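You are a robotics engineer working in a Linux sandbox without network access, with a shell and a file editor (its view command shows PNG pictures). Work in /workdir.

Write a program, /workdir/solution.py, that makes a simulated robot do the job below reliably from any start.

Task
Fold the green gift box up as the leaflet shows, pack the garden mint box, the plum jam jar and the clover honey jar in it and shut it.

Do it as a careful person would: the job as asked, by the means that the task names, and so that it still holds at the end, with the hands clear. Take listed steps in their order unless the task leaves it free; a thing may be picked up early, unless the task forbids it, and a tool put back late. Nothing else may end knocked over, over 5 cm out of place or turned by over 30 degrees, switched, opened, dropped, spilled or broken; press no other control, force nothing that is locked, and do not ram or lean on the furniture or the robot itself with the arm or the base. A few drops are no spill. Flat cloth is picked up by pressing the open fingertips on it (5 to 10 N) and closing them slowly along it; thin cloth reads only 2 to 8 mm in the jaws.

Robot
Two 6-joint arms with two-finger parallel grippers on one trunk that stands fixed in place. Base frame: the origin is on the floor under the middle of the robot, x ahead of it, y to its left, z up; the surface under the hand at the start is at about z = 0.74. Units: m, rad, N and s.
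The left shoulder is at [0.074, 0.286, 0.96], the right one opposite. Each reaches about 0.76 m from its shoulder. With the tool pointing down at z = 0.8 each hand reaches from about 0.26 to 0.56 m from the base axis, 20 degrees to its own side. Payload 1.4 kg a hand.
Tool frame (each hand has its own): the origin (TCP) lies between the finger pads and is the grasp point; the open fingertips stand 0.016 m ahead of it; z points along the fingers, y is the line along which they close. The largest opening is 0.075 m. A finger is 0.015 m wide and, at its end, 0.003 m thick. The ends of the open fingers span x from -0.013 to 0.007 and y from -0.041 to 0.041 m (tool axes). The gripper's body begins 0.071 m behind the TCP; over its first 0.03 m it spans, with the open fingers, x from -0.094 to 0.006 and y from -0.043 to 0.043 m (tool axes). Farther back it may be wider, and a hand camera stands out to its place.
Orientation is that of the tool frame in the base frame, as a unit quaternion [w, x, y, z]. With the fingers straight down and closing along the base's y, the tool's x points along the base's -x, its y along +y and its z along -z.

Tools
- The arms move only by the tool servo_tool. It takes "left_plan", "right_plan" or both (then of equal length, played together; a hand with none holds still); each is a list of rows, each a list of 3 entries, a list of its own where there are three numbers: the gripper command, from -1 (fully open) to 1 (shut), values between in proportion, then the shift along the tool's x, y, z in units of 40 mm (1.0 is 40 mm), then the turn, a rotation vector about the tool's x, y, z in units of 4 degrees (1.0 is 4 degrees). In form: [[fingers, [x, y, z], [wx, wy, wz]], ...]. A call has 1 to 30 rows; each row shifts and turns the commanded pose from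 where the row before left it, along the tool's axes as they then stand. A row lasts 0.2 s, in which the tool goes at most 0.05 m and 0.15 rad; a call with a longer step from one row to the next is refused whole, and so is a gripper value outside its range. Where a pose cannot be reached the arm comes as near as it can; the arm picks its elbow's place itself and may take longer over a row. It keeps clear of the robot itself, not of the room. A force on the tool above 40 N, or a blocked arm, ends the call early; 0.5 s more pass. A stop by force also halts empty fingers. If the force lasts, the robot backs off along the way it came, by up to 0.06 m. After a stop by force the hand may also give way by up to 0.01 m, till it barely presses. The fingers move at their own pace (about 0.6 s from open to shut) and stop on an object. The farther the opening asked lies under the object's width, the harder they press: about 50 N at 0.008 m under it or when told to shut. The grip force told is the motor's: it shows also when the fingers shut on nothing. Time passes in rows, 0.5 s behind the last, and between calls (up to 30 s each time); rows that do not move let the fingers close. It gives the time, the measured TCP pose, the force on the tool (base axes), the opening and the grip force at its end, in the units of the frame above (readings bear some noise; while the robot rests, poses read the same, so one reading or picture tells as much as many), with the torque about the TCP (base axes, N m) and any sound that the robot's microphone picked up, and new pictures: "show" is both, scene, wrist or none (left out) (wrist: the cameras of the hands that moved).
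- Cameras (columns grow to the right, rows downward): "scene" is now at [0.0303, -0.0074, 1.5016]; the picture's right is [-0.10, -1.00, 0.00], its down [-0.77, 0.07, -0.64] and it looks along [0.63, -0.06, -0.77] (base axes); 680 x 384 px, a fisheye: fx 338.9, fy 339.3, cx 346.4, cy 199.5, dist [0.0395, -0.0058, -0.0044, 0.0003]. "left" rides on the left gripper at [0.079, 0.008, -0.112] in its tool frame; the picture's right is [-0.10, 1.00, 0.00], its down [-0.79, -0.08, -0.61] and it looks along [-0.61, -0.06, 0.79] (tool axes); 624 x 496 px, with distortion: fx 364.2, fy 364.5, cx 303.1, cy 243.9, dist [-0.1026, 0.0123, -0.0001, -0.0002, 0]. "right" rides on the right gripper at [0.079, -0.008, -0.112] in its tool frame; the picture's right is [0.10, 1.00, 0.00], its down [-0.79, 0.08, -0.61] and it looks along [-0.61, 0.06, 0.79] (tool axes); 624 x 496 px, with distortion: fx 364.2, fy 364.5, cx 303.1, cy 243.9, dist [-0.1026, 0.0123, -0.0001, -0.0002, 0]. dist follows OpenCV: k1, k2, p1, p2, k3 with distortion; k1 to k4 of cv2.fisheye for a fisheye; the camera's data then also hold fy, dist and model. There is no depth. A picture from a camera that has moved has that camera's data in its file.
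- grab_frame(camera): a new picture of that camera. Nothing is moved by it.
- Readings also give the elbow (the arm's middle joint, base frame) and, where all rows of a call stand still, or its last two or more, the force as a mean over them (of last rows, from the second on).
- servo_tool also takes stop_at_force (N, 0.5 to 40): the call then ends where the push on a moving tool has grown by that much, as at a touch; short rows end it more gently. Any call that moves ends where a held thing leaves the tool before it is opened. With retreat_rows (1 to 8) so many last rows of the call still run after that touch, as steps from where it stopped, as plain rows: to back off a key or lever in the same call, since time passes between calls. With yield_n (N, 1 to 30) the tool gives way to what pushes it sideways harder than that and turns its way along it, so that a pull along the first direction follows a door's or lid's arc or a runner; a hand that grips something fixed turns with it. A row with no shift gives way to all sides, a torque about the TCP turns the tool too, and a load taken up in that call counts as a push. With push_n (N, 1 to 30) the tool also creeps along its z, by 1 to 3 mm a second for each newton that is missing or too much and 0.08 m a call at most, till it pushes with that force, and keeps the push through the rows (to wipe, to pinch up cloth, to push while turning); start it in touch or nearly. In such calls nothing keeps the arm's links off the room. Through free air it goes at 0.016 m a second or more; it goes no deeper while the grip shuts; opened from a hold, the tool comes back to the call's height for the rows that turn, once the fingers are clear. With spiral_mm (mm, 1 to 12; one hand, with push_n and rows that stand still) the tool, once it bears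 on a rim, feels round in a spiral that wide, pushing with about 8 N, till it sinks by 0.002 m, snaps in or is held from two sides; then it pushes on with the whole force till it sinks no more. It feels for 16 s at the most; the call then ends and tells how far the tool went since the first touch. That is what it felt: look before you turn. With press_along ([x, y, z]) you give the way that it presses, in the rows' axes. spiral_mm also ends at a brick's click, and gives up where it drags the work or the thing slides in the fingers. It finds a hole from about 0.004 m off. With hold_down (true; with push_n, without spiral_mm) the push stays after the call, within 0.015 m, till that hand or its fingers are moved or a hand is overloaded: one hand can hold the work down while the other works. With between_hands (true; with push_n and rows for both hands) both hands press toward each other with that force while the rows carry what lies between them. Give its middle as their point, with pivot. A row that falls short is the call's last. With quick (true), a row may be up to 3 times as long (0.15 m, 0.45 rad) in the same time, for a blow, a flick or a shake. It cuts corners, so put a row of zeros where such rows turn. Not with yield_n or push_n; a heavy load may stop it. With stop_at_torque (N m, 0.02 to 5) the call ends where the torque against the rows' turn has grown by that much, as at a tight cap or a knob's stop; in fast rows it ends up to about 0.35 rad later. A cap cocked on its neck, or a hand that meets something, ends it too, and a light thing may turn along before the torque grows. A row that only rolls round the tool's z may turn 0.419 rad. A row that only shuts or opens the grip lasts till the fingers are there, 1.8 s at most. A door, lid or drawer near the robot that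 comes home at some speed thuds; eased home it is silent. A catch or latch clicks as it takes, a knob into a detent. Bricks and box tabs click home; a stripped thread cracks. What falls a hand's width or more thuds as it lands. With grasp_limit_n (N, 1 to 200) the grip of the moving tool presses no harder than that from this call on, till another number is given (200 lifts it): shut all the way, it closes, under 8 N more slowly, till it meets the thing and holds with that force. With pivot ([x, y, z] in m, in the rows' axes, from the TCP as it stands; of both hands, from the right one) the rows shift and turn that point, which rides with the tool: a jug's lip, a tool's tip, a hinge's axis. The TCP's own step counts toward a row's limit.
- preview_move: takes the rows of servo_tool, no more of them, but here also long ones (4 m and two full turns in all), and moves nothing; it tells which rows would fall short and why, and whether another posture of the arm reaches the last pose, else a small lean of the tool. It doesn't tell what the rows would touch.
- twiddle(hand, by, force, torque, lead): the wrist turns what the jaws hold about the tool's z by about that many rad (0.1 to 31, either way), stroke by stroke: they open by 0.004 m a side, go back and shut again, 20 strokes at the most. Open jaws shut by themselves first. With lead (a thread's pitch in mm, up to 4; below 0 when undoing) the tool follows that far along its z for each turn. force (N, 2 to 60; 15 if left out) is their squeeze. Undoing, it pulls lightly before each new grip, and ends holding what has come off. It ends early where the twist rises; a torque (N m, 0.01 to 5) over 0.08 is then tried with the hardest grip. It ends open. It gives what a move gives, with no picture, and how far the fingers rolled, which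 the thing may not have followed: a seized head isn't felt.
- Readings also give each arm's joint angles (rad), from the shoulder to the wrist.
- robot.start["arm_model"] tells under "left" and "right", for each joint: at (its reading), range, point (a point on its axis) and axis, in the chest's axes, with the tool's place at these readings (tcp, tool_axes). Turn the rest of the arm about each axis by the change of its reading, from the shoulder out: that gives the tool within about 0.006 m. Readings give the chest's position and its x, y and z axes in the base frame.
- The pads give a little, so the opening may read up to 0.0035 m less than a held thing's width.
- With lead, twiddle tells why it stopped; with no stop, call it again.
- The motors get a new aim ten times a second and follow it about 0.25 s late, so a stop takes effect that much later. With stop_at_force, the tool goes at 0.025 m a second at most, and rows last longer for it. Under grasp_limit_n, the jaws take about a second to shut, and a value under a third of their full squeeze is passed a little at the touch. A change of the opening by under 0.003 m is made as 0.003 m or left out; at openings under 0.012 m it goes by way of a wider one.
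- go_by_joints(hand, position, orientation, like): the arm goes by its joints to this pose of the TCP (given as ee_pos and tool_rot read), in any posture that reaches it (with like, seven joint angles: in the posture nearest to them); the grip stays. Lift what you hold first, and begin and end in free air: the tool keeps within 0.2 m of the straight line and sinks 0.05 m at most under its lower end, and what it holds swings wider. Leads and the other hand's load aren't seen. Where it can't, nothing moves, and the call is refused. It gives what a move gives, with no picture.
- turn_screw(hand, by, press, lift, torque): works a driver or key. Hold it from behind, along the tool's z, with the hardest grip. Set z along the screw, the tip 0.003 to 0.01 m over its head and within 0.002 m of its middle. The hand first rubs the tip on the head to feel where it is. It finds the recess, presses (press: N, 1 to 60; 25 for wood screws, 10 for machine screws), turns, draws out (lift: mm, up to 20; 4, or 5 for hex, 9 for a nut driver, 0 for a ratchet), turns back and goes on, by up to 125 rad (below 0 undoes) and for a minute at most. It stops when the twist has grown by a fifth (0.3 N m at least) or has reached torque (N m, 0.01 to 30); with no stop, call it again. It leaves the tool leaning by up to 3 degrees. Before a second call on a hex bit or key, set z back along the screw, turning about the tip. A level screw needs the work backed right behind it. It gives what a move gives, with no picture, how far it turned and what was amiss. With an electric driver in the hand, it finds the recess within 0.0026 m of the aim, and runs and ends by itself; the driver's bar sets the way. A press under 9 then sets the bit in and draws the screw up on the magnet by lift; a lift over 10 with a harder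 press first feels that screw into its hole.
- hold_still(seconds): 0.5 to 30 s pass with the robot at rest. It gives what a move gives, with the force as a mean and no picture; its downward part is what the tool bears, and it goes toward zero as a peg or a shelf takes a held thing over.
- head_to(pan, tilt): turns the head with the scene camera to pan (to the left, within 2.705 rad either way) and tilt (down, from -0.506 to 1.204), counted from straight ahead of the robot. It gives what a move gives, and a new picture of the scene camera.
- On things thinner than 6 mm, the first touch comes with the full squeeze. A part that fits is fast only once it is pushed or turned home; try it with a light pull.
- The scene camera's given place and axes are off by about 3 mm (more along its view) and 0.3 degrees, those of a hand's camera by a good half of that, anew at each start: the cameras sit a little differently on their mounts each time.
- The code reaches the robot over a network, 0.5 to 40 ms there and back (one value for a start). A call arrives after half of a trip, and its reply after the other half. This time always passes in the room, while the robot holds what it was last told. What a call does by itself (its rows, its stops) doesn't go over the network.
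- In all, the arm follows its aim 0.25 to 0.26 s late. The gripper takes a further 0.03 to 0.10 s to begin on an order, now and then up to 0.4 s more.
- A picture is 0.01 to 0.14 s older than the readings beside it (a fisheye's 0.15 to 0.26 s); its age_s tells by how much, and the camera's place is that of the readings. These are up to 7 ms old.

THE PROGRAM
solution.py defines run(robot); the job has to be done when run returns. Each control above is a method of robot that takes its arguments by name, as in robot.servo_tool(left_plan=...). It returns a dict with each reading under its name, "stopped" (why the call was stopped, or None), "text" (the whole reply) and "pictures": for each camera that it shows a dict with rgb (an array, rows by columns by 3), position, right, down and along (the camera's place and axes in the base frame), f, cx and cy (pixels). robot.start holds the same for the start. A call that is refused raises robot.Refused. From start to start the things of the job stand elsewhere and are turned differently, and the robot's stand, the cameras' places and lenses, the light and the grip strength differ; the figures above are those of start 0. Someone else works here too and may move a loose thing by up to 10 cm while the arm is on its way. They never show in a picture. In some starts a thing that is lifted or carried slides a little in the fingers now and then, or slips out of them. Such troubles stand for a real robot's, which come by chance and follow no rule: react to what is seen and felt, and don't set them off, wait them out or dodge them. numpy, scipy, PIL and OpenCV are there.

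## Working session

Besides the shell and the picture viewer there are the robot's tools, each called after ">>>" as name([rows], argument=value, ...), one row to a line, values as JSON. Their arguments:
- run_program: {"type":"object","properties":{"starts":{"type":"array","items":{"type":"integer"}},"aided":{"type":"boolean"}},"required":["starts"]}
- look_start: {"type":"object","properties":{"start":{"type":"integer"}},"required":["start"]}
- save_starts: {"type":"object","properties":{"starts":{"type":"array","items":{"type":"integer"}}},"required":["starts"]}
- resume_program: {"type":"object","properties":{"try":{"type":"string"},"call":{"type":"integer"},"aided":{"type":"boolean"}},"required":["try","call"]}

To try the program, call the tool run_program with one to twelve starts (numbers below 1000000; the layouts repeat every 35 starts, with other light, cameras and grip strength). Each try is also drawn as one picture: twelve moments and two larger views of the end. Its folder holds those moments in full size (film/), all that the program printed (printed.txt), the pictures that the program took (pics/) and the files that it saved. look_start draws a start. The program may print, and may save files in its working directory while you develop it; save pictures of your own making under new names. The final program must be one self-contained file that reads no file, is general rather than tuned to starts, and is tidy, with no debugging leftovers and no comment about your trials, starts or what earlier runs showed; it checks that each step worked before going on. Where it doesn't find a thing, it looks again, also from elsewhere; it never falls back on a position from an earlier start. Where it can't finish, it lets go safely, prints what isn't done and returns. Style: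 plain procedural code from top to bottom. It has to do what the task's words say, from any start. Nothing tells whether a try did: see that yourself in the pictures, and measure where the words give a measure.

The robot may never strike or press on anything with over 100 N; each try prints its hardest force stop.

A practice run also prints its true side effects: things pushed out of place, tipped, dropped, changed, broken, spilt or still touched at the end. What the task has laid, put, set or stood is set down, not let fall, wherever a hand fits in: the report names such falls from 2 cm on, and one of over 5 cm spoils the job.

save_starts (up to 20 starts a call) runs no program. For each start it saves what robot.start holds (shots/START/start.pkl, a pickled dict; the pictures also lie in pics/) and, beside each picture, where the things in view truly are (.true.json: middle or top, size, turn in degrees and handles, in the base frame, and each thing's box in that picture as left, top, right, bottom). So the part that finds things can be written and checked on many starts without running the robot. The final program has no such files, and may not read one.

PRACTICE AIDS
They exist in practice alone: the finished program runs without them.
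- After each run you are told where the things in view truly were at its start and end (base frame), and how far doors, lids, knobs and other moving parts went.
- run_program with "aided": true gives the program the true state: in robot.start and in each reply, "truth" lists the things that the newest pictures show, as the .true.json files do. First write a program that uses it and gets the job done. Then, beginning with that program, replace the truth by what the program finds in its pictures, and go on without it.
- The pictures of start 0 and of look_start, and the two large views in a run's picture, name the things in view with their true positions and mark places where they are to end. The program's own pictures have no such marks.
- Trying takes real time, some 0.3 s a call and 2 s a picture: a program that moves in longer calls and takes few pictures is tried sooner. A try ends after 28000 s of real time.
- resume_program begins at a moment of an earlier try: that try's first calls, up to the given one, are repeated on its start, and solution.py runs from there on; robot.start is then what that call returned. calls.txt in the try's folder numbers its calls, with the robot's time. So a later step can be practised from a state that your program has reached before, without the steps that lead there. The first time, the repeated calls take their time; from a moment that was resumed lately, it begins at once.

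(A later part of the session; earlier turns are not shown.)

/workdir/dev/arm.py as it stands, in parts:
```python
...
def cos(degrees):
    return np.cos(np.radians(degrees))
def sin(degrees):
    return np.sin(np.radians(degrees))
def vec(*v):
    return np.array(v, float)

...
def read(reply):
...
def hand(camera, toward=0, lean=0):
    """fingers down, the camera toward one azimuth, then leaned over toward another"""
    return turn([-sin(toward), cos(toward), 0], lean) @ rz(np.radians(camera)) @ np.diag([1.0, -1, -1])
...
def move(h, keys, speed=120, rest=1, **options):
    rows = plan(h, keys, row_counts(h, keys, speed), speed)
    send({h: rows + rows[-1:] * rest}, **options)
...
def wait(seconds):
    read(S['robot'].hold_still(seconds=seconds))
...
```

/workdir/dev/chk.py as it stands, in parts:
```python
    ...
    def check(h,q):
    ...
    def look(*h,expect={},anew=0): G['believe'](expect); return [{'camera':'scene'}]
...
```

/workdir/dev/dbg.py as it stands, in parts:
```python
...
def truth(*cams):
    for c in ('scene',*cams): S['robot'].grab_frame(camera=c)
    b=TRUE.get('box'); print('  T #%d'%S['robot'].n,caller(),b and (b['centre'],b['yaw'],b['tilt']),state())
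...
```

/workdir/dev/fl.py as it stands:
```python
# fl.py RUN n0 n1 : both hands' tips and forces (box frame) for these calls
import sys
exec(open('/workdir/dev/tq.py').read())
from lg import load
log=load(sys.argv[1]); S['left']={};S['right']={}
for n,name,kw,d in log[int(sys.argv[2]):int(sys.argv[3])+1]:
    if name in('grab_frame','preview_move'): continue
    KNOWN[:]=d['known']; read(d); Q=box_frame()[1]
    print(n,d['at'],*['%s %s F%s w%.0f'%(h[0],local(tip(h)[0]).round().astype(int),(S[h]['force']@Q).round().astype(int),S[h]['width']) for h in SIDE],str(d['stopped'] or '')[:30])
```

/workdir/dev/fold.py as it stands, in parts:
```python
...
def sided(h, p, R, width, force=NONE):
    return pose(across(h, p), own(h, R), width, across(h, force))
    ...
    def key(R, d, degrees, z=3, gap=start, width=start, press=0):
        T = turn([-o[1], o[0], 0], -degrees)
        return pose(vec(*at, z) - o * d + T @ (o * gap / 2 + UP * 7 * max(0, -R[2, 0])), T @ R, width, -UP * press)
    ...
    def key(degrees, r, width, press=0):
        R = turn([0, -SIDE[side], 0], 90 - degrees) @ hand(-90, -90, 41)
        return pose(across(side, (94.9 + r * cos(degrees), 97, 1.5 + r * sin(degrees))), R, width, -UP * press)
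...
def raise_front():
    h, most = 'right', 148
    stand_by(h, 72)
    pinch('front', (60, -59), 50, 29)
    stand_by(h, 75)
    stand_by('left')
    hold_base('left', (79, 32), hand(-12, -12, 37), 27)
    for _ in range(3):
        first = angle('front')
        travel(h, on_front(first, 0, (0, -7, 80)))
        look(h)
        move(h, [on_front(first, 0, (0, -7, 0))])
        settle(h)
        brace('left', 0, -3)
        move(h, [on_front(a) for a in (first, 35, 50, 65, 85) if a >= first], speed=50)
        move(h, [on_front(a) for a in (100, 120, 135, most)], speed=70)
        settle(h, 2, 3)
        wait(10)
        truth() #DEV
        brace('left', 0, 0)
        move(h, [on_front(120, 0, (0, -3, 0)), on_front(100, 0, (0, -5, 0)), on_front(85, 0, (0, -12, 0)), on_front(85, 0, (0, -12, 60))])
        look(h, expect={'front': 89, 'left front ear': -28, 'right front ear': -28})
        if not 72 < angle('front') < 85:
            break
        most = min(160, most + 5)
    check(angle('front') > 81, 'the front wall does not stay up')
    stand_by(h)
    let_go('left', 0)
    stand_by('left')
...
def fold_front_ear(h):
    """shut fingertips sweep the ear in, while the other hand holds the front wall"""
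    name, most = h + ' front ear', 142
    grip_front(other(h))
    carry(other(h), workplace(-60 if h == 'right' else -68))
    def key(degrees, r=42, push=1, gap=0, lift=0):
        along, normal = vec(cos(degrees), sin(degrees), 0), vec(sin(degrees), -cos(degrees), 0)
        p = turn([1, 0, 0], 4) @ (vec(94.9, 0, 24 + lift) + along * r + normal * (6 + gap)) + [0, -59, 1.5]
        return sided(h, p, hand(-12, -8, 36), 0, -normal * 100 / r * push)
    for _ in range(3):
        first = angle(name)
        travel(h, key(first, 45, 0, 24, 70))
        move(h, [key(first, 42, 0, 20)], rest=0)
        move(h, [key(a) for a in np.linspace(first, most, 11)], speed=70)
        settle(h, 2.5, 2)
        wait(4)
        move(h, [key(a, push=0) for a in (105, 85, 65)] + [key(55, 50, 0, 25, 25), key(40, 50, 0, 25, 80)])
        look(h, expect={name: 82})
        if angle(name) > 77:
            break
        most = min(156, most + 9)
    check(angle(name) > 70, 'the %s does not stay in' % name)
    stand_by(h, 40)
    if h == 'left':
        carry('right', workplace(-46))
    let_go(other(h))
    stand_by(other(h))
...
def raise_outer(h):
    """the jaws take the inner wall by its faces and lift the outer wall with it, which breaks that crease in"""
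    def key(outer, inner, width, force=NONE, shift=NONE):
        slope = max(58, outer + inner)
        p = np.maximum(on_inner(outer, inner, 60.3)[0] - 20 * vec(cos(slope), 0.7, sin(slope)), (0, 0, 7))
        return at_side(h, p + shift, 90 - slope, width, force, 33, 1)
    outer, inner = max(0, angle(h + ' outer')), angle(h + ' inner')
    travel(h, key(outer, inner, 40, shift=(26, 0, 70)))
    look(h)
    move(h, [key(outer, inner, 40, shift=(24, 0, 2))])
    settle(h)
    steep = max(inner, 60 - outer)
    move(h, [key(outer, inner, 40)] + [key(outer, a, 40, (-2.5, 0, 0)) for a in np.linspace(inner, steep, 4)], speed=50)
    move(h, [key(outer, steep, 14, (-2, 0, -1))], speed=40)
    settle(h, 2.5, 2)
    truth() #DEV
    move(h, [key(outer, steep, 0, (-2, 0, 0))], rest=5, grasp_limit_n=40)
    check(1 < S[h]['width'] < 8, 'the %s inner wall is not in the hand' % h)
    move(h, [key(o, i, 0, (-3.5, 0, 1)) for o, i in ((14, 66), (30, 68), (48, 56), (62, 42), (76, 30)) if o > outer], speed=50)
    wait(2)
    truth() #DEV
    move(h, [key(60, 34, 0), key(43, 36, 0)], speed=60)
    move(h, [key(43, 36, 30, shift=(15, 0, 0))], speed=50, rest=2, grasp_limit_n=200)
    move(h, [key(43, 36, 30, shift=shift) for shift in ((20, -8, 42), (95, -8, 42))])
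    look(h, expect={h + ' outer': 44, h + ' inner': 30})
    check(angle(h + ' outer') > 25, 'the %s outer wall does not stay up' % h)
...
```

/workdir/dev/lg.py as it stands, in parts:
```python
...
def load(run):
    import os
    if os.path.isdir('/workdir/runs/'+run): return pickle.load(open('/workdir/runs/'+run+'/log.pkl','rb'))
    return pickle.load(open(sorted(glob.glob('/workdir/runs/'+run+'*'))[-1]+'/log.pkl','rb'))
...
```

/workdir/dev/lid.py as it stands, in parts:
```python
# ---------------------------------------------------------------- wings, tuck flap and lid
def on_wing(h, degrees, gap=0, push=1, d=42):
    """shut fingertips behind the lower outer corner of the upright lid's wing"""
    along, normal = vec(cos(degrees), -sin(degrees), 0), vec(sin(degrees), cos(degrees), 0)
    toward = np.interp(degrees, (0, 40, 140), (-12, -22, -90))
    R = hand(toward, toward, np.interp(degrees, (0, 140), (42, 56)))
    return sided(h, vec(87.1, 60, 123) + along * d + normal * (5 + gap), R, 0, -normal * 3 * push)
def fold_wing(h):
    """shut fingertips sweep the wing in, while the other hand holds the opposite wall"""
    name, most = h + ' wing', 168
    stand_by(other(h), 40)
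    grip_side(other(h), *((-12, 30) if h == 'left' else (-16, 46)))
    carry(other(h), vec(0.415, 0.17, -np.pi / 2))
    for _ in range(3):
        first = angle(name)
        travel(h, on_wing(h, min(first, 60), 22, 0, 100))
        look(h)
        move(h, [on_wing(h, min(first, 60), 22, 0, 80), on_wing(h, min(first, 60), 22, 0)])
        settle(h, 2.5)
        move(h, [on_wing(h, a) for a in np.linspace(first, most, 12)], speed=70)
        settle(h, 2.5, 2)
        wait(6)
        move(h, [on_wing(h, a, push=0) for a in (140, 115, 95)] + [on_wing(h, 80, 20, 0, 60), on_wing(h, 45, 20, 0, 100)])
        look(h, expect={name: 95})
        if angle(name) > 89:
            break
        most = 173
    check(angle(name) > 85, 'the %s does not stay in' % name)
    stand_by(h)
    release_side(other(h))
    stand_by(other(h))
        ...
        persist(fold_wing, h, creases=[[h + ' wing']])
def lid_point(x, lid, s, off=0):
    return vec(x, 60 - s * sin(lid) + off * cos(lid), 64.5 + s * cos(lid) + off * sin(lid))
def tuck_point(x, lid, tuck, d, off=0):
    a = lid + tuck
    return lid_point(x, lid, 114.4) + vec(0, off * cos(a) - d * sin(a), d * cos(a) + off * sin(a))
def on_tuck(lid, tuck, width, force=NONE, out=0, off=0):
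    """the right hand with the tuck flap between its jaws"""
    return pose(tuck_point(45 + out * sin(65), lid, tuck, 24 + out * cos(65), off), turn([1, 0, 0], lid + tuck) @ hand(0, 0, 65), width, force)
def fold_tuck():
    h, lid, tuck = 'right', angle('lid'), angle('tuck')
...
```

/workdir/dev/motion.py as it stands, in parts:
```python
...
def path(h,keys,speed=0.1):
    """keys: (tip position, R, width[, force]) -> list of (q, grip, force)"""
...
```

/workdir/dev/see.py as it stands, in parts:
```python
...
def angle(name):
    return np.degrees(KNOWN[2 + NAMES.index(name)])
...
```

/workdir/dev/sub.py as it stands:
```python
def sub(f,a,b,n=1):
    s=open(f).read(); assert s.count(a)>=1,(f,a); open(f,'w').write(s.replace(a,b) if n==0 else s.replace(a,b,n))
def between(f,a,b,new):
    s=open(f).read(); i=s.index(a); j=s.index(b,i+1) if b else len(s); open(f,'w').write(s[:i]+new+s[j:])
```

```bash
cd /workdir/dev && ./lk 081_start5 0 1000 '^L|^!|^Try|^  T|^item|MARK' | grep -vE 'pinch|carry|grip_front|hold_base' | cut -c1-140 | sed -E 's/ (rbe|lbe|rfe|lfe|ro|rt|ri|lo|lt|li|F|B)=(8[2-9]|9[0-2])//g'
```

```text
L #63 raise_front:10 351 154 -78 err -4 5 -0 138/4,62/0 | F=37 ri=27 li=21 lw=19
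 T #81 raise_front:18 ([0.363, 0.147, 0.741], -74.0, 0) F=145 rfe=-26 ri=27 lfe=-26 li=21 lw=19
L #86 raise_front:21 361 151 -74 err -2 4 0 156/3,68/6 F 86(86) lfe -10(-12) rfe -8(-12) | rfe=-12 ri=27 lfe=-12 li=21 lw
MARK front 91
L #125 fold_front_ear:17 358 173 -83 err -2 6 -0 226/1,185/34 rfe 80(81) | rfe=81 ri=27 lfe=-12 li=21 lw=19
L #158 fold_front_ear:17 358 164 -91 err -1 2 1 216/11,158/23 lfe 84(82) | rfe=81 ri=27 li=21 lw=19
MARK fears 168
L #180 grip_wing:3 358 166 -69 err -0 3 1 264/1,62/0 lw 19(19) | rfe=81 ri=27 li=21 lw=19
L #197 raise_back:13 362 166 -72 err 0 4 0 227/19 B 57(55) lw 17(14) | rfe=81 B=55 ri=27 li=21 lw=14 lid=2
L #205 raise_back:19 363 166 -73 err -1 4 -0 231/0 B 75(74) lid 3(4) lw 1(5) | rfe=81 B=74 ri=27 li=21 lw=5 lid=4
L #220 raise_outer:8 358 168 -70 err -0 4 -0 281/3,65/2 | rfe=81 B=69 ri=27 li=21 lw=3 lid=7
 T #228 raise_outer:15 ([0.358, 0.164, 0.742], -70.0, 0) rfe=81 ro=8 rt=6 B=68 ri=41 li=21 lw=3 lid=8
 T #233 raise_outer:20 ([0.357, 0.164, 0.742], -70.0, 0) B=68 ri=18 li=21 lw=3 lid=8
L #239 raise_outer:24 355 168 -70 err -1 4 0 267/1,50/1 ro 45(45) ri 28(28) | ro=45 B=66 ri=28 li=21 lw=3 l
L #247 roll_side:11 356 168 -69 err -0 4 1 237/0 ro 93(45) ri 85(73) | ro=45 B=66 ri=73 li=21 lw=2 lid=10
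L #252 roll_side:15 357 168 -66 err 0 4 1 221/9 B 86(90) lid 17(12) | ro=45 ri=78 li=21 lw=-2 lid=12
L #255 latch_side:4 359 168 -66 err 1 5 0 190/4 | ro=45 ri=134 li=21 lw=-3 lid=12 rw=-3
! #276 clamp:1 heard: click, click
L #292 fold_back_and_right:9 344 156 -64 err 1 3 1 293/6,122/11 B 93(91) lid -3(0) lw -0(5) | ro=45 lfe=
MARK right 292
L #296 grip_side:2 343 157 -64 err 0 4 1 235/6,76/13 | li=21 lw=5
L #322 raise_outer:8 404 169 -88 err -0 2 0 191/7,65/2 | li=21 lw=5
 T #329 raise_outer:15 ([0.404, 0.167, 0.742], -88.0, 0) lo=8 li=42 lt=6 lw=5
 T #333 raise_outer:20 ([0.403, 0.165, 0.755], -88.0, 8) rt=93 lo=42 li=51 lt=9 lw=12
L #338 raise_outer:24 403 167 -87 err -0 1 0 184/6,61/9 lo 19(20) li 28(27) | rt=93 lo=20 
Trying again, as the left outer wall does not stay up
L #354 persist:18 403 167 -87 err -0 0 1 181/10,142/3 lo 12(20) li 45(27) | rt=93 lo=20 li
L #359 raise_outer:8 404 168 -88 err 1 1 0 179/12,33/16 | rt=93 lo=20 li=27 lw=10
 T #368 raise_outer:15 ([0.403, 0.167, 0.742], -88.0, 0) rt=93 lo=23 li=29 lt=2 lw=10
 T #372 raise_outer:20 ([0.403, 0.166, 0.756], -88.0, 9) rt=94 lo=44 li=49 lt=8 lw=17
L #377 raise_outer:24 403 167 -87 err 1 -0 0 175/6,68/5 lo 19(20) li 29(27) | rt=94 lo=20 
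Trying again, as the left outer wall does not stay up
L #393 persist:18 403 167 -87 err -0 -1 1 182/6,107/14 lo 18(20) li 32(27) | rt=94 lo=20 l
L #398 raise_outer:8 404 168 -87 err 1 0 1 182/6,68/13 | rt=94 lo=20 li=27 lw=11
 T #406 raise_outer:15 ([0.403, 0.168, 0.743], -88.0, 1) rt=94 lo=25 li=29 lt=2 lw=11
 T #410 raise_outer:20 ([0.402, 0.166, 0.755], -87.0, 8) rt=94 lo=44 li=49 lt=8 lw=20
L #416 raise_outer:24 402 167 -86 err 1 -1 1 171/8,55/5 lo 20(21) li 29(27) | rt=94 lo=21 
Trying again, as the left outer wall does not stay up
L #442 persist:18 401 172 -87 err -1 4 0 275/11,94/6,89/8 lo 18(20) li 33(27) | rt=93 lo=20 lbe=8
L #446 grip_side:2 402 171 -87 err -0 3 0 186/6,94/5 | rt=93 lo=20 li=27 lw=12
L #473 raise_outer:8 403 167 -87 err 1 2 1 191/5,71/7 | rt=93 lo=20 li=27 lw=12
 T #484 raise_outer:15 ([0.403, 0.165, 0.741], -88.0, 0) rt=93 lo=24 li=29 lt=2 lw=12
 T #488 raise_outer:20 ([0.403, 0.164, 0.756], -88.0, 8) rt=94 lo=46 li=48 lt=8 lw=22
L #494 raise_outer:24 402 166 -86 err -0 0 1 187/10,73/5 lo 21(22) li 28(27) | rt=94 lo=22
Trying again, as the left outer wall does not stay up
L #510 persist:18 402 167 -87 err -0 1 0 193/6,103/23 lo 19(21) li 27(27) | rt=94 lo=21 li
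L #515 raise_outer:8 402 167 -86 err 0 1 1 185/6,71/8 | rt=94 lo=21 li=27 lw=12
 T #526 raise_outer:15 ([0.402, 0.166, 0.742], -87.0, 0) rt=94 lo=26 li=29 lt=2 lw=12
 T #530 raise_outer:20 ([0.403, 0.165, 0.754], -88.0, 7) rt=94 lo=48 li=47 lt=8 lw=28
L #536 raise_outer:24 402 167 -86 err 1 0 1 181/5,74/7 lo 22(23) li 29(27) | rt=94 lo=23 l
Trying again, as the left outer wall does not stay up
L #552 persist:18 401 168 -87 err -0 1 0 172/6,146/14 lo 23(23) li 34(27) | rt=94 lo=23 li
L #558 raise_outer:8 402 168 -86 err 1 1 1 191/5,62/8 | rt=94 lo=23 li=27 lw=11 lid=-3
 T #569 raise_outer:15 ([0.401, 0.167, 0.742], -87.0, 0) rt=94 lo=28 li=29 lt=2 lw=11 lid=
 T #573 raise_outer:20 ([0.402, 0.167, 0.743], -87.0, 1) rt=94 li=17 lw=11 lid=-3
L #579 raise_outer:24 401 169 -86 err 0 1 1 188/6,53/3 lo 45(45) li 27(28) | rt=94 lo=45 l
L #590 roll_side:11 402 172 -87 err 1 4 0 153/1 lo 91(90) li 17(74) | rt=94 li=74 lt
L #595 latch_side:4 402 171 -87 err 1 3 0 125/1 | rt=94 li=140 lt=10 lw=11 lid=-3
! #622 clamp:1 heard: click, click
MARK left 643
L #646 pack:1 394 118 -82 err 1 3 0 297/6 | rt=93 lw=11 lid=-3
item #651 garde s 0.19 ('err', ([1., -2]), -1) true [0.359, -0.225, 0.758] 0
item #655 garde r 0.26 ('err', ([-3., 3]), -3) true [0.359, -0.225, 0.758] 0
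L #656 pack:4 394 118 -82 err 1 3 0 298/5 | rt=93 lw=11 lid=-3
L #686 pack:7 394 118 -82 err 1 3 0 295/9 | rt=93 lw=11 lid=-3
item #686 garde s 0.20 ('err', ([1., 2]), -2) true [44 3 16] 0
L #687 pack:1 394 118 -82 err 1 3 0 292/9 | rt=93 lw=11 lid=-3
item #692 plum s 0.38 ('err', ([1., 1]), '') true [0.479, -0.289, 0.764] 0
item #696 plum r 0.54 ('err', ([-1., 1]), '') true [0.479, -0.289, 0.764] 0
L #697 pack:4 394 118 -82 err 1 3 0 293/8 | rt=93 lw=11 lid=-3
L #726 pack:7 397 119 -82 err 2 3 0 294/5 | rt=93 lw=11 lid=-3
item #726 plum s 0.34 ('err', ([-4., 3]), '') true [-13 35 22] 0
L #727 pack:1 397 119 -82 err 2 3 0 295/5 | rt=93 lw=11 lid=-3
item #732 clove s 0.44 ('err', ([-3., 3]), '') true [0.432, -0.266, 0.764] 0
item #736 clove r 0.65 ('err', ([-5., 2]), '') true [0.432, -0.266, 0.764] 0
L #737 pack:4 397 119 -82 err 2 3 -0 296/6 | rt=93 lw=11 lid=-3
L #768 pack:7 397 119 -82 err 2 3 -0 288/6 | rt=93 lw=11 lid=-3
item #768 clove s 0.74 ('err', ([-2., 2]), '') true [-38 -20 22] 0
MARK pack 770
L #776 grip_side:2 396 119 -82 err 1 3 0 223/3,77/6 | rt=93 lw=11 lid=-3
L #796 fold_wing:9 411 166 -88 err 0 2 1 137/32,87/37 | lw=11 lid=
L #806 fold_wing:16 411 166 -88 err 0 2 1 161/9,118/29 lw 46(50) |
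L #809 fold_wing:9 412 166 -88 err 1 2 1 165/9,113/29 | lw=50 lid=
L #817 fold_wing:16 411 166 -88 err 0 2 1 161/9,119/29 lw 51(53) |
L #820 fold_wing:9 411 166 -88 err -0 2 1 160/7,124/34 | lw=53 lid
L #828 fold_wing:16 411 166 -88 err 0 2 1 171/5,126/25 lw 53(56) |
Trying again, as the left wing does not stay in
L #848 persist:18 411 167 -89 err -0 3 0 249/5,81/6,72/8 lw 55(56) | lt=
L #853 grip_side:2 412 168 -89 err 1 4 0 172/0,80/9 | lw=56 lid=-3
L #865 fold_wing:9 411 166 -88 err 0 1 1 165/3,135/29 | lw=56 lid=
L #873 fold_wing:16 411 166 -88 err 0 1 1 164/8,118/27 lw 50(52) |
L #876 fold_wing:9 412 166 -88 err 1 1 1 161/8,77/52 | lw=52 lid=-
L #885 fold_wing:16 411 166 -88 err 0 1 1 165/5,122/27 lw 50(53) |
L #888 fold_wing:9 411 166 -88 err -0 1 1 162/8,99/39 | lw=53 lid=
L #896 fold_wing:16 411 166 -88 err 0 1 1 164/8,118/29 lw 50(52) |
Trying again, as the left wing does not stay in
L #916 persist:18 411 167 -89 err -0 2 0 249/6,82/5,79/6 lw 52(52) | lt=
L #921 grip_side:2 412 168 -89 err 1 3 0 164/3,81/15 | lw=52 lid=-
L #931 fold_wing:9 412 167 -88 err 1 2 1 167/5,125/39 | lw=52 lid=
L #939 fold_wing:16 411 167 -88 err 0 2 1 165/6,130/27 lw 51(54) |
L #942 fold_wing:9 411 167 -88 err -0 2 1 163/5,124/35 | lw=54 lid
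L #950 fold_wing:16 411 167 -88 err 0 2 1 163/4,118/28 lw 52(55) |
L #953 fold_wing:9 411 166 -89 err 0 1 0 165/5,127/38 | lw=55 lid=
L #961 fold_wing:16 411 167 -88 err 0 2 1 165/5,131/25 lw 53(55) |
```

```bash
cd /workdir/dev && ./lk 081_start5 309 338 '^   m' | cut -c1-120; python3 fl.py 081_start5 328 334;  ./lk 081_start5 228 233 '^   m' | cut -c1-120; ./lk 081_start5 569 573 '^   m' | cut -c1-120; ./lk 081_start5 776 806 '^   m' | cut -c1-120; RAW=1 python3 dr.py 081_start5 333 806 795
```

```text
 m #311 carry:10 r [101.8 19.3 36.1] err [2 1 -3] F [1 -4 0] w 9.0 31.0
 m #313 carry:11 settled r [99.3 18.1 37.3] err [-0 -1 -2] F [-2 4 -1] w 9.0 30.8
 m #315 carry:12 r [99.4 14.1 28.9] err [-0 -5 -7] F [-1 -2 22] w 9.0 30.9
 m #318 brace:3 r [93.2 -10.4 30.4] err [-1 -5 -5] F [3 -2 19] w 9.0 30.4
 m #323 raise_outer:9 l [-220.8 7.7 19.5] err [4 -4 -3] F [0 -1 1] w 40.0 0.1
 m #324 raise_outer:10 settled l [-224.3 11.4 22.4] err [0 -0 -0] F [-0 0 -1] w 40.0 0.1
 m #325 raise_outer:12 l [-168.8 6.6 53.3] err [4 -5 1] F [-3 1 -1] w 40.0 0.7
 m #326 raise_outer:13 l [-180.4 5.9 42.4] err [4 -6 -3] F [1 -2 1] w 14.4 0.5
 m #328 raise_outer:14 settled l [-181.2 9.8 45.4] err [3 -2 -1] F [-1 -1 -2] w 14.4 0.6
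 m #330 raise_outer:16 l [-185.6 9.5 43.6] err [5 -2 1] F [1 -2 0] w 2.2 32.8
 m #331 raise_outer:18 l [-124.7 6.8 114.9] err [-21 -5 3] F [-11 -1 0] w 2.4 34.5
 m #334 raise_outer:21 l [-159.2 3 87.2] err [-1 -9 -6] F [0 0 -0] w 2.2 33.2
 m #335 raise_outer:22 l [-158.6 5.6 92.9] err [-0 -6 -3] F [0 0 -2] w 30.4 0.0
 m #336 raise_outer:23 l [-237.1 -0.2 136.2] err [1 -4 -2] F [2 -2 -1] w 30.4 0.1
328 raise_outer:14 l [-181   10   45] F[-1 -1 -2] w14 r [ 92 -10  30] F[ 3 -3 18] w9 
330 raise_outer:16 l [-186   10   44] F[ 1 -2  0] w2 r [ 92 -10  30] F[ 2 -1 19] w9 
331 raise_outer:18 l [-125    7  115] F[-11  -1   0] w2 r [ 98 -10  29] F[ 9 -3 21] w12 
332 raise_outer:19 l [-124    7  115] F[-11  -2  -1] w2 r [ 98 -10  29] F[ 8 -3 20] w12 
334 raise_outer:21 l [-159    3   87] F[0 0 0] w2 r [ 93 -10  29] F[ 2  0 18] w9 
 m #229 raise_outer:16 r [185.3 7 41.6] err [-5 -5 -1] F [-1 0 0] w 2.2 33.7
 m #231 raise_outer:18 r [92.6 6.5 105.9] err [-11 -5 -6] F [5 -3 -3] w 2.2 33.6
 m #570 raise_outer:16 l [-181.7 12.5 70.6] err [3 1 3] F [1 -2 0] w 2.2 33.6
 m #571 raise_outer:18 l [-91.5 11.7 114.4] err [12 -0 2] F [-3 -2 -1] w 2.2 33.2
 m #778 grip_side:3 r [97.2 -9.9 29.4] err [2 -4 -6] F [0 -0 1] w 37.0 0.1
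 m #781 grip_side:4 settled r [94.8 -5.9 35] err [-0 -0 -1] F [-2 2 -1] w 37.0 0.0
 m #783 grip_side:5 r [96.7 -7.5 34.6] err [2 -2 -1] F [-2 2 -1] w 9.0 31.9
 m #785 grip_side:7 r [96.4 -9.5 31] err [1 -4 -5] F [0 -2 10] w 9.0 31.9
 m #788 carry:10 r [48.8 4.1 35.1] err [4 -1 -4] F [3 -2 -0] w 9.0 31.8
 m #790 carry:11 settled r [45.1 7 41.6] err [0 2 2] F [1 -1 -3] w 9.0 32.1
 m #792 carry:12 r [45.4 2.2 31.1] err [1 -3 -4] F [1 -1 13] w 9.0 31.5
 m #797 fold_wing:10 l [-130.4 73.6 123.5] err [4 -3 0] F [-1 3 0] w 0.0 42.1
 m #799 fold_wing:11 settled l [-134.3 77.3 124.1] err [-0 0 1] F [1 -3 1] w 0.0 41.1
 m #800 fold_wing:12 l [-39.9 49.7 131.7] err [7 3 9] F [-1 -2 -0] w 0.0 41.9
 m #802 fold_wing:13 settled l [-46.8 46.4 122.6] err [0 -0 -0] F [-1 -1 -0] w 0.0 41.5
 m #804 fold_wing:15 l [-173.8 3.5 123] err [2 -3 -0] F [2 -2 -0] w 0.0 41.7
```

View /workdir/dev/t.jpg

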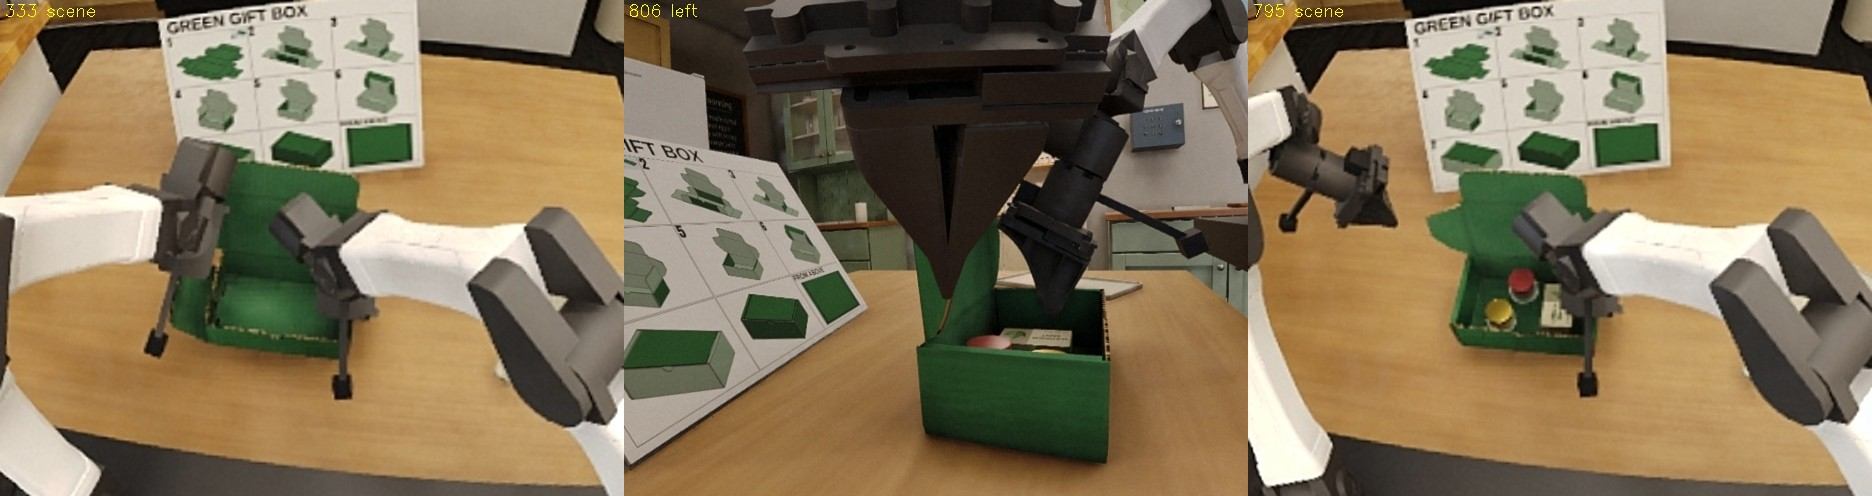

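```bash
cd /workdir/dev && for r in 077_start11 078_start30 081_start5; do echo $r; ./pr $r 'fold_wing' | head -24 | grep -E '^L|:1[23] ' | cut -c1-260 | sed -E 's/ (rbe|lbe|rfe|lfe|ro|rt|ri|lo|lt|li|F)=[0-9]+//g'; done; python3 - <<'EOF'
import pickle
L=pickle.load(open('/workdir/runs/081_start5/log.pkl','rb'))
for n,name,kw,d in L[770:808]:
    T={t['name'].replace('green gift box','').strip():t for t in d.get('truth',[])}
    if d['pictures']: print(n,name,{k:T[k].get('now') for k in('lid','back wall','left lid wing','tuck flap') if k in T}, T.get('',{}).get('tilt'))
EOF
python3 dr.py 081_start5 795 796 805
```

```text
077_start11
L #774 fold_wing:9 410 168 -89 err -0 -0 0 196/3,86/25 | B=89 lw=13
 m #776 fold_wing:12 l [-44.1 50.5 128] err [3 4 5] F [-2 -2 0] w 0.0 43.9
 m #778 fold_wing:13 settled l [-44.2 48 124.9] err [3 2 2] F [-1 -1 1] w 0.0 44.0
L #783 fold_wing:16 410 167 -89 err -0 -1 0 185/4,89/25 lw 99(97) | B=89 lw=97
L #812 fold_wing:9 411 171 -89 err 1 2 1 216/6,90/24 | B=89 lw=92 lid=-2
 m #815 fold_wing:12 r [46.7 48.4 123] err [-0 2 0] F [5 -3 1] w 0.0 44.6
 m #815 fold_wing:13 settled r [46.7 48.4 123] err [-0 2 0] F [5 -3 1] w 0.0 44.6
L #819 fold_wing:16 407 170 -92 err 0 3 -1 231/6,124/22 rw 99(102) | B=89 lw=94 lid=-2 rw=102
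078_start30
L #799 fold_wing:9 411 168 -89 err 5 3 1 197/4,62/48 | B=90 lw=4
 m #802 fold_wing:12 l [-48.3 48.9 126.1] err [-1 3 3] F [-2 -3 0] w 0.0 40.7
 m #803 fold_wing:13 settled l [-46.3 47.6 123.8] err [1 1 1] F [-1 -2 1] w 0.0 40.7
L #807 fold_wing:16 411 168 -89 err 5 3 1 185/1,89/26 lw 100(98) | B=89 lw=98
L #832 fold_wing:9 412 172 -90 err 5 5 0 214/5,51/29 | B=89 lw=88
 m #834 fold_wing:12 r [43.4 49.8 125.2] err [-4 3 2] F [4 -4 1] w 0.0 41.8
 m #836 fold_wing:13 settled r [48.6 49.5 123.8] err [2 3 1] F [-0 -1 1] w 0.0 42.0
L #840 fold_wing:16 410 173 -91 err 5 7 -1 228/7,121/28 rw 100(102) | B=89 lw=88 rw=102
081_start5
L #796 fold_wing:9 411 166 -88 err 0 2 1 137/32,87/37 | B=89 lw=11 lid=-3
 m #800 fold_wing:12 l [-39.9 49.7 131.7] err [7 3 9] F [-1 -2 -0] w 0.0 41.9
 m #802 fold_wing:13 settled l [-46.8 46.4 122.6] err [0 -0 -0] F [-1 -1 -0] w 0.0 41.5
L #806 fold_wing:16 411 166 -88 err 0 2 1 161/9,118/29 lw 46(50) | B=90 lw=50 lid=-3
L #809 fold_wing:9 412 166 -88 err 1 2 1 165/9,113/29 | B=90 lw=50 lid=-3
 m #812 fold_wing:12 l [-38.1 54 133.3] err [8 4 10] F [-1 -2 0] w 0.0 42.0
 m #813 fold_wing:13 settled l [-47.9 50.2 123] err [-2 0 -0] F [-2 -3 1] w 0.0 41.4
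L #817 fold_wing:16 411 166 -88 err 0 2 1 161/9,119/29 lw 51(53) | B=90 lw=53 lid=-3
L #820 fold_wing:9 411 166 -88 err -0 2 1 160/7,124/34 | B=90 lw=53 lid=-3
 m #823 fold_wing:12 l [-38.6 53.5 132.6] err [7 4 10] F [-1 -3 -0] w 0.0 42.0
 m #824 fold_wing:13 settled l [-45.9 51.3 124.7] err [0 1 2] F [-0 -1 0] w 0.0 41.8
L #828 fold_wing:16 411 166 -88 err 0 2 1 171/5,126/25 lw 53(56) | B=90 lw=56 lid=-3
L #865 fold_wing:9 411 166 -88 err 0 1 1 165/3,135/29 | B=90 lw=56 lid=-3
775 grab_frame {'lid': -3.0, 'back wall': 89.3, 'left lid wing': 11.4, 'tuck flap': -1.2} 0
776 grab_frame {'lid': -3.0, 'back wall': 89.3, 'left lid wing': 11.4, 'tuck flap': -1.2} 0
786 grab_frame {'lid': -3.0, 'back wall': 89.4, 'left lid wing': 11.4} 0
793 grab_frame {'back wall': 89.4, 'left lid wing': 11.4} 0
795 grab_frame {'lid': -3.0, 'back wall': 89.4, 'left lid wing': 11.4} 0
796 grab_frame {'lid': -3.0, 'back wall': 89.4, 'left lid wing': 11.4} 0
805 grab_frame {'back wall': 90.0, 'left lid wing': 49.7} 0
806 grab_frame {'back wall': 90.0, 'left lid wing': 49.7} 0
```

View /workdir/dev/t.jpg

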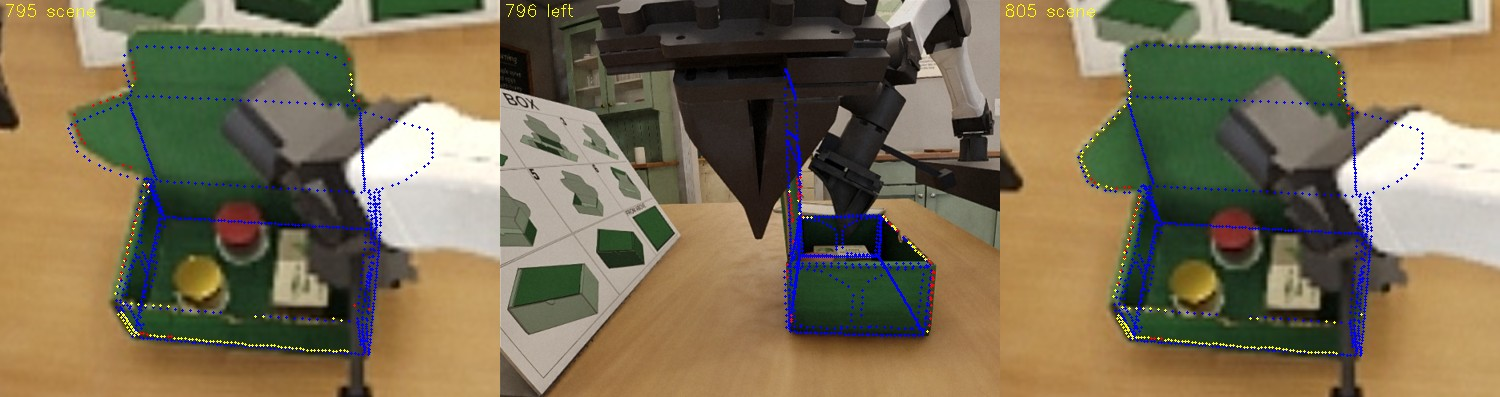

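```bash
cd /workdir/dev && cat > /tmp/e.py <<'EOF'
import sys; sys.path.insert(0,'/workdir/dev')
from sub import *
f='/workdir/dev/fold.py'
sub(f,"name, most = h + ' front ear', 142","name, most = h + ' front ear', 148")
sub(f,"def key(degrees, r=42, push=1","def key(degrees, r=38, push=1")
sub(f,"move(h, [key(first, 42, 0, 20)], rest=0)","move(h, [key(first, 38, 0, 20)], rest=0)")
sub(f,"        wait(4)\n        move(h, [key(a, push=0) for a in (105, 85, 65)]","        wait(8)\n        truth() #DEV\n        move(h, [key(a, push=0) for a in (125, 105, 85, 65)]")
sub(f,"""expect={name: 82})
        if angle(name) > 77:
            break
        most = min(156, most + 9)
    check(angle(name) > 70,""","""expect={name: 88})
        if angle(name) > 84:
            break
        most = min(162, most + 8)
    check(angle(name) > 79,""")
sub(f,"[key(o, i, 0, (-3.5, 0, 1)) for o, i in","[key(o, i, 0, (-4, 0, 1 - o / 25)) for o, i in")
f='/workdir/dev/lid.py'
between(f,"def on_wing(","def fold_wing(",'''def lid_point(x, lid, s, off=0):
    return vec(x, 60 - s * sin(lid) + off * cos(lid), 64.5 + s * cos(lid) + off * sin(lid))
def on_wing(h, degrees, gap=0, push=1, d=32):
    """shut fingertips behind the upright lid's wing"""
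    along, normal = vec(cos(degrees), -sin(degrees), 0), vec(sin(degrees), cos(degrees), 0)
    toward = np.interp(degrees, (0, 40, 140), (-12, -22, -90))
    R = hand(toward, toward, np.interp(degrees, (0, 140), (42, 56)))
    return sided(h, lid_point(87.1, angle('lid'), 52) + along * d + normal * (5 + gap), R, 0, -normal * 3.5 * push)
''')
s=open(f).read(); i=s.rindex("def lid_point("); j=s.index("def tuck_point("); open(f,'w').write(s[:i]+s[j:])
sub(f,"        look(h)\n        move(h, [on_wing(h, min(first, 60), 22, 0, 80)","        look(h, expect={'lid': 0})\n        move(h, [on_wing(h, min(first, 60), 22, 0, 80)")
sub(f,"        wait(6)\n","        wait(6)\n        truth() #DEV\n")
sub(f,"name, most = h + ' wing', 168","name, most = h + ' wing', 166")
EOF
python3 /tmp/e.py; ./mk tidy;  python3 chk.py 5 f 2>&1 | grep -E 'wing:|ear:|Error' | cut -c1-230
```

```text
fold_back_ear:14<fold_back_ears:2 l.plate/table 8@5, l.plate/base 7@5
grip_wing:12<raise_back:6 l.plate/table 3@5
bear:8<shut_lid:9 r.plate/lid 0@5, r.plate/tuck 0@5, r.plate/right wing 6@5, r.wrist/tuck 1@5
```

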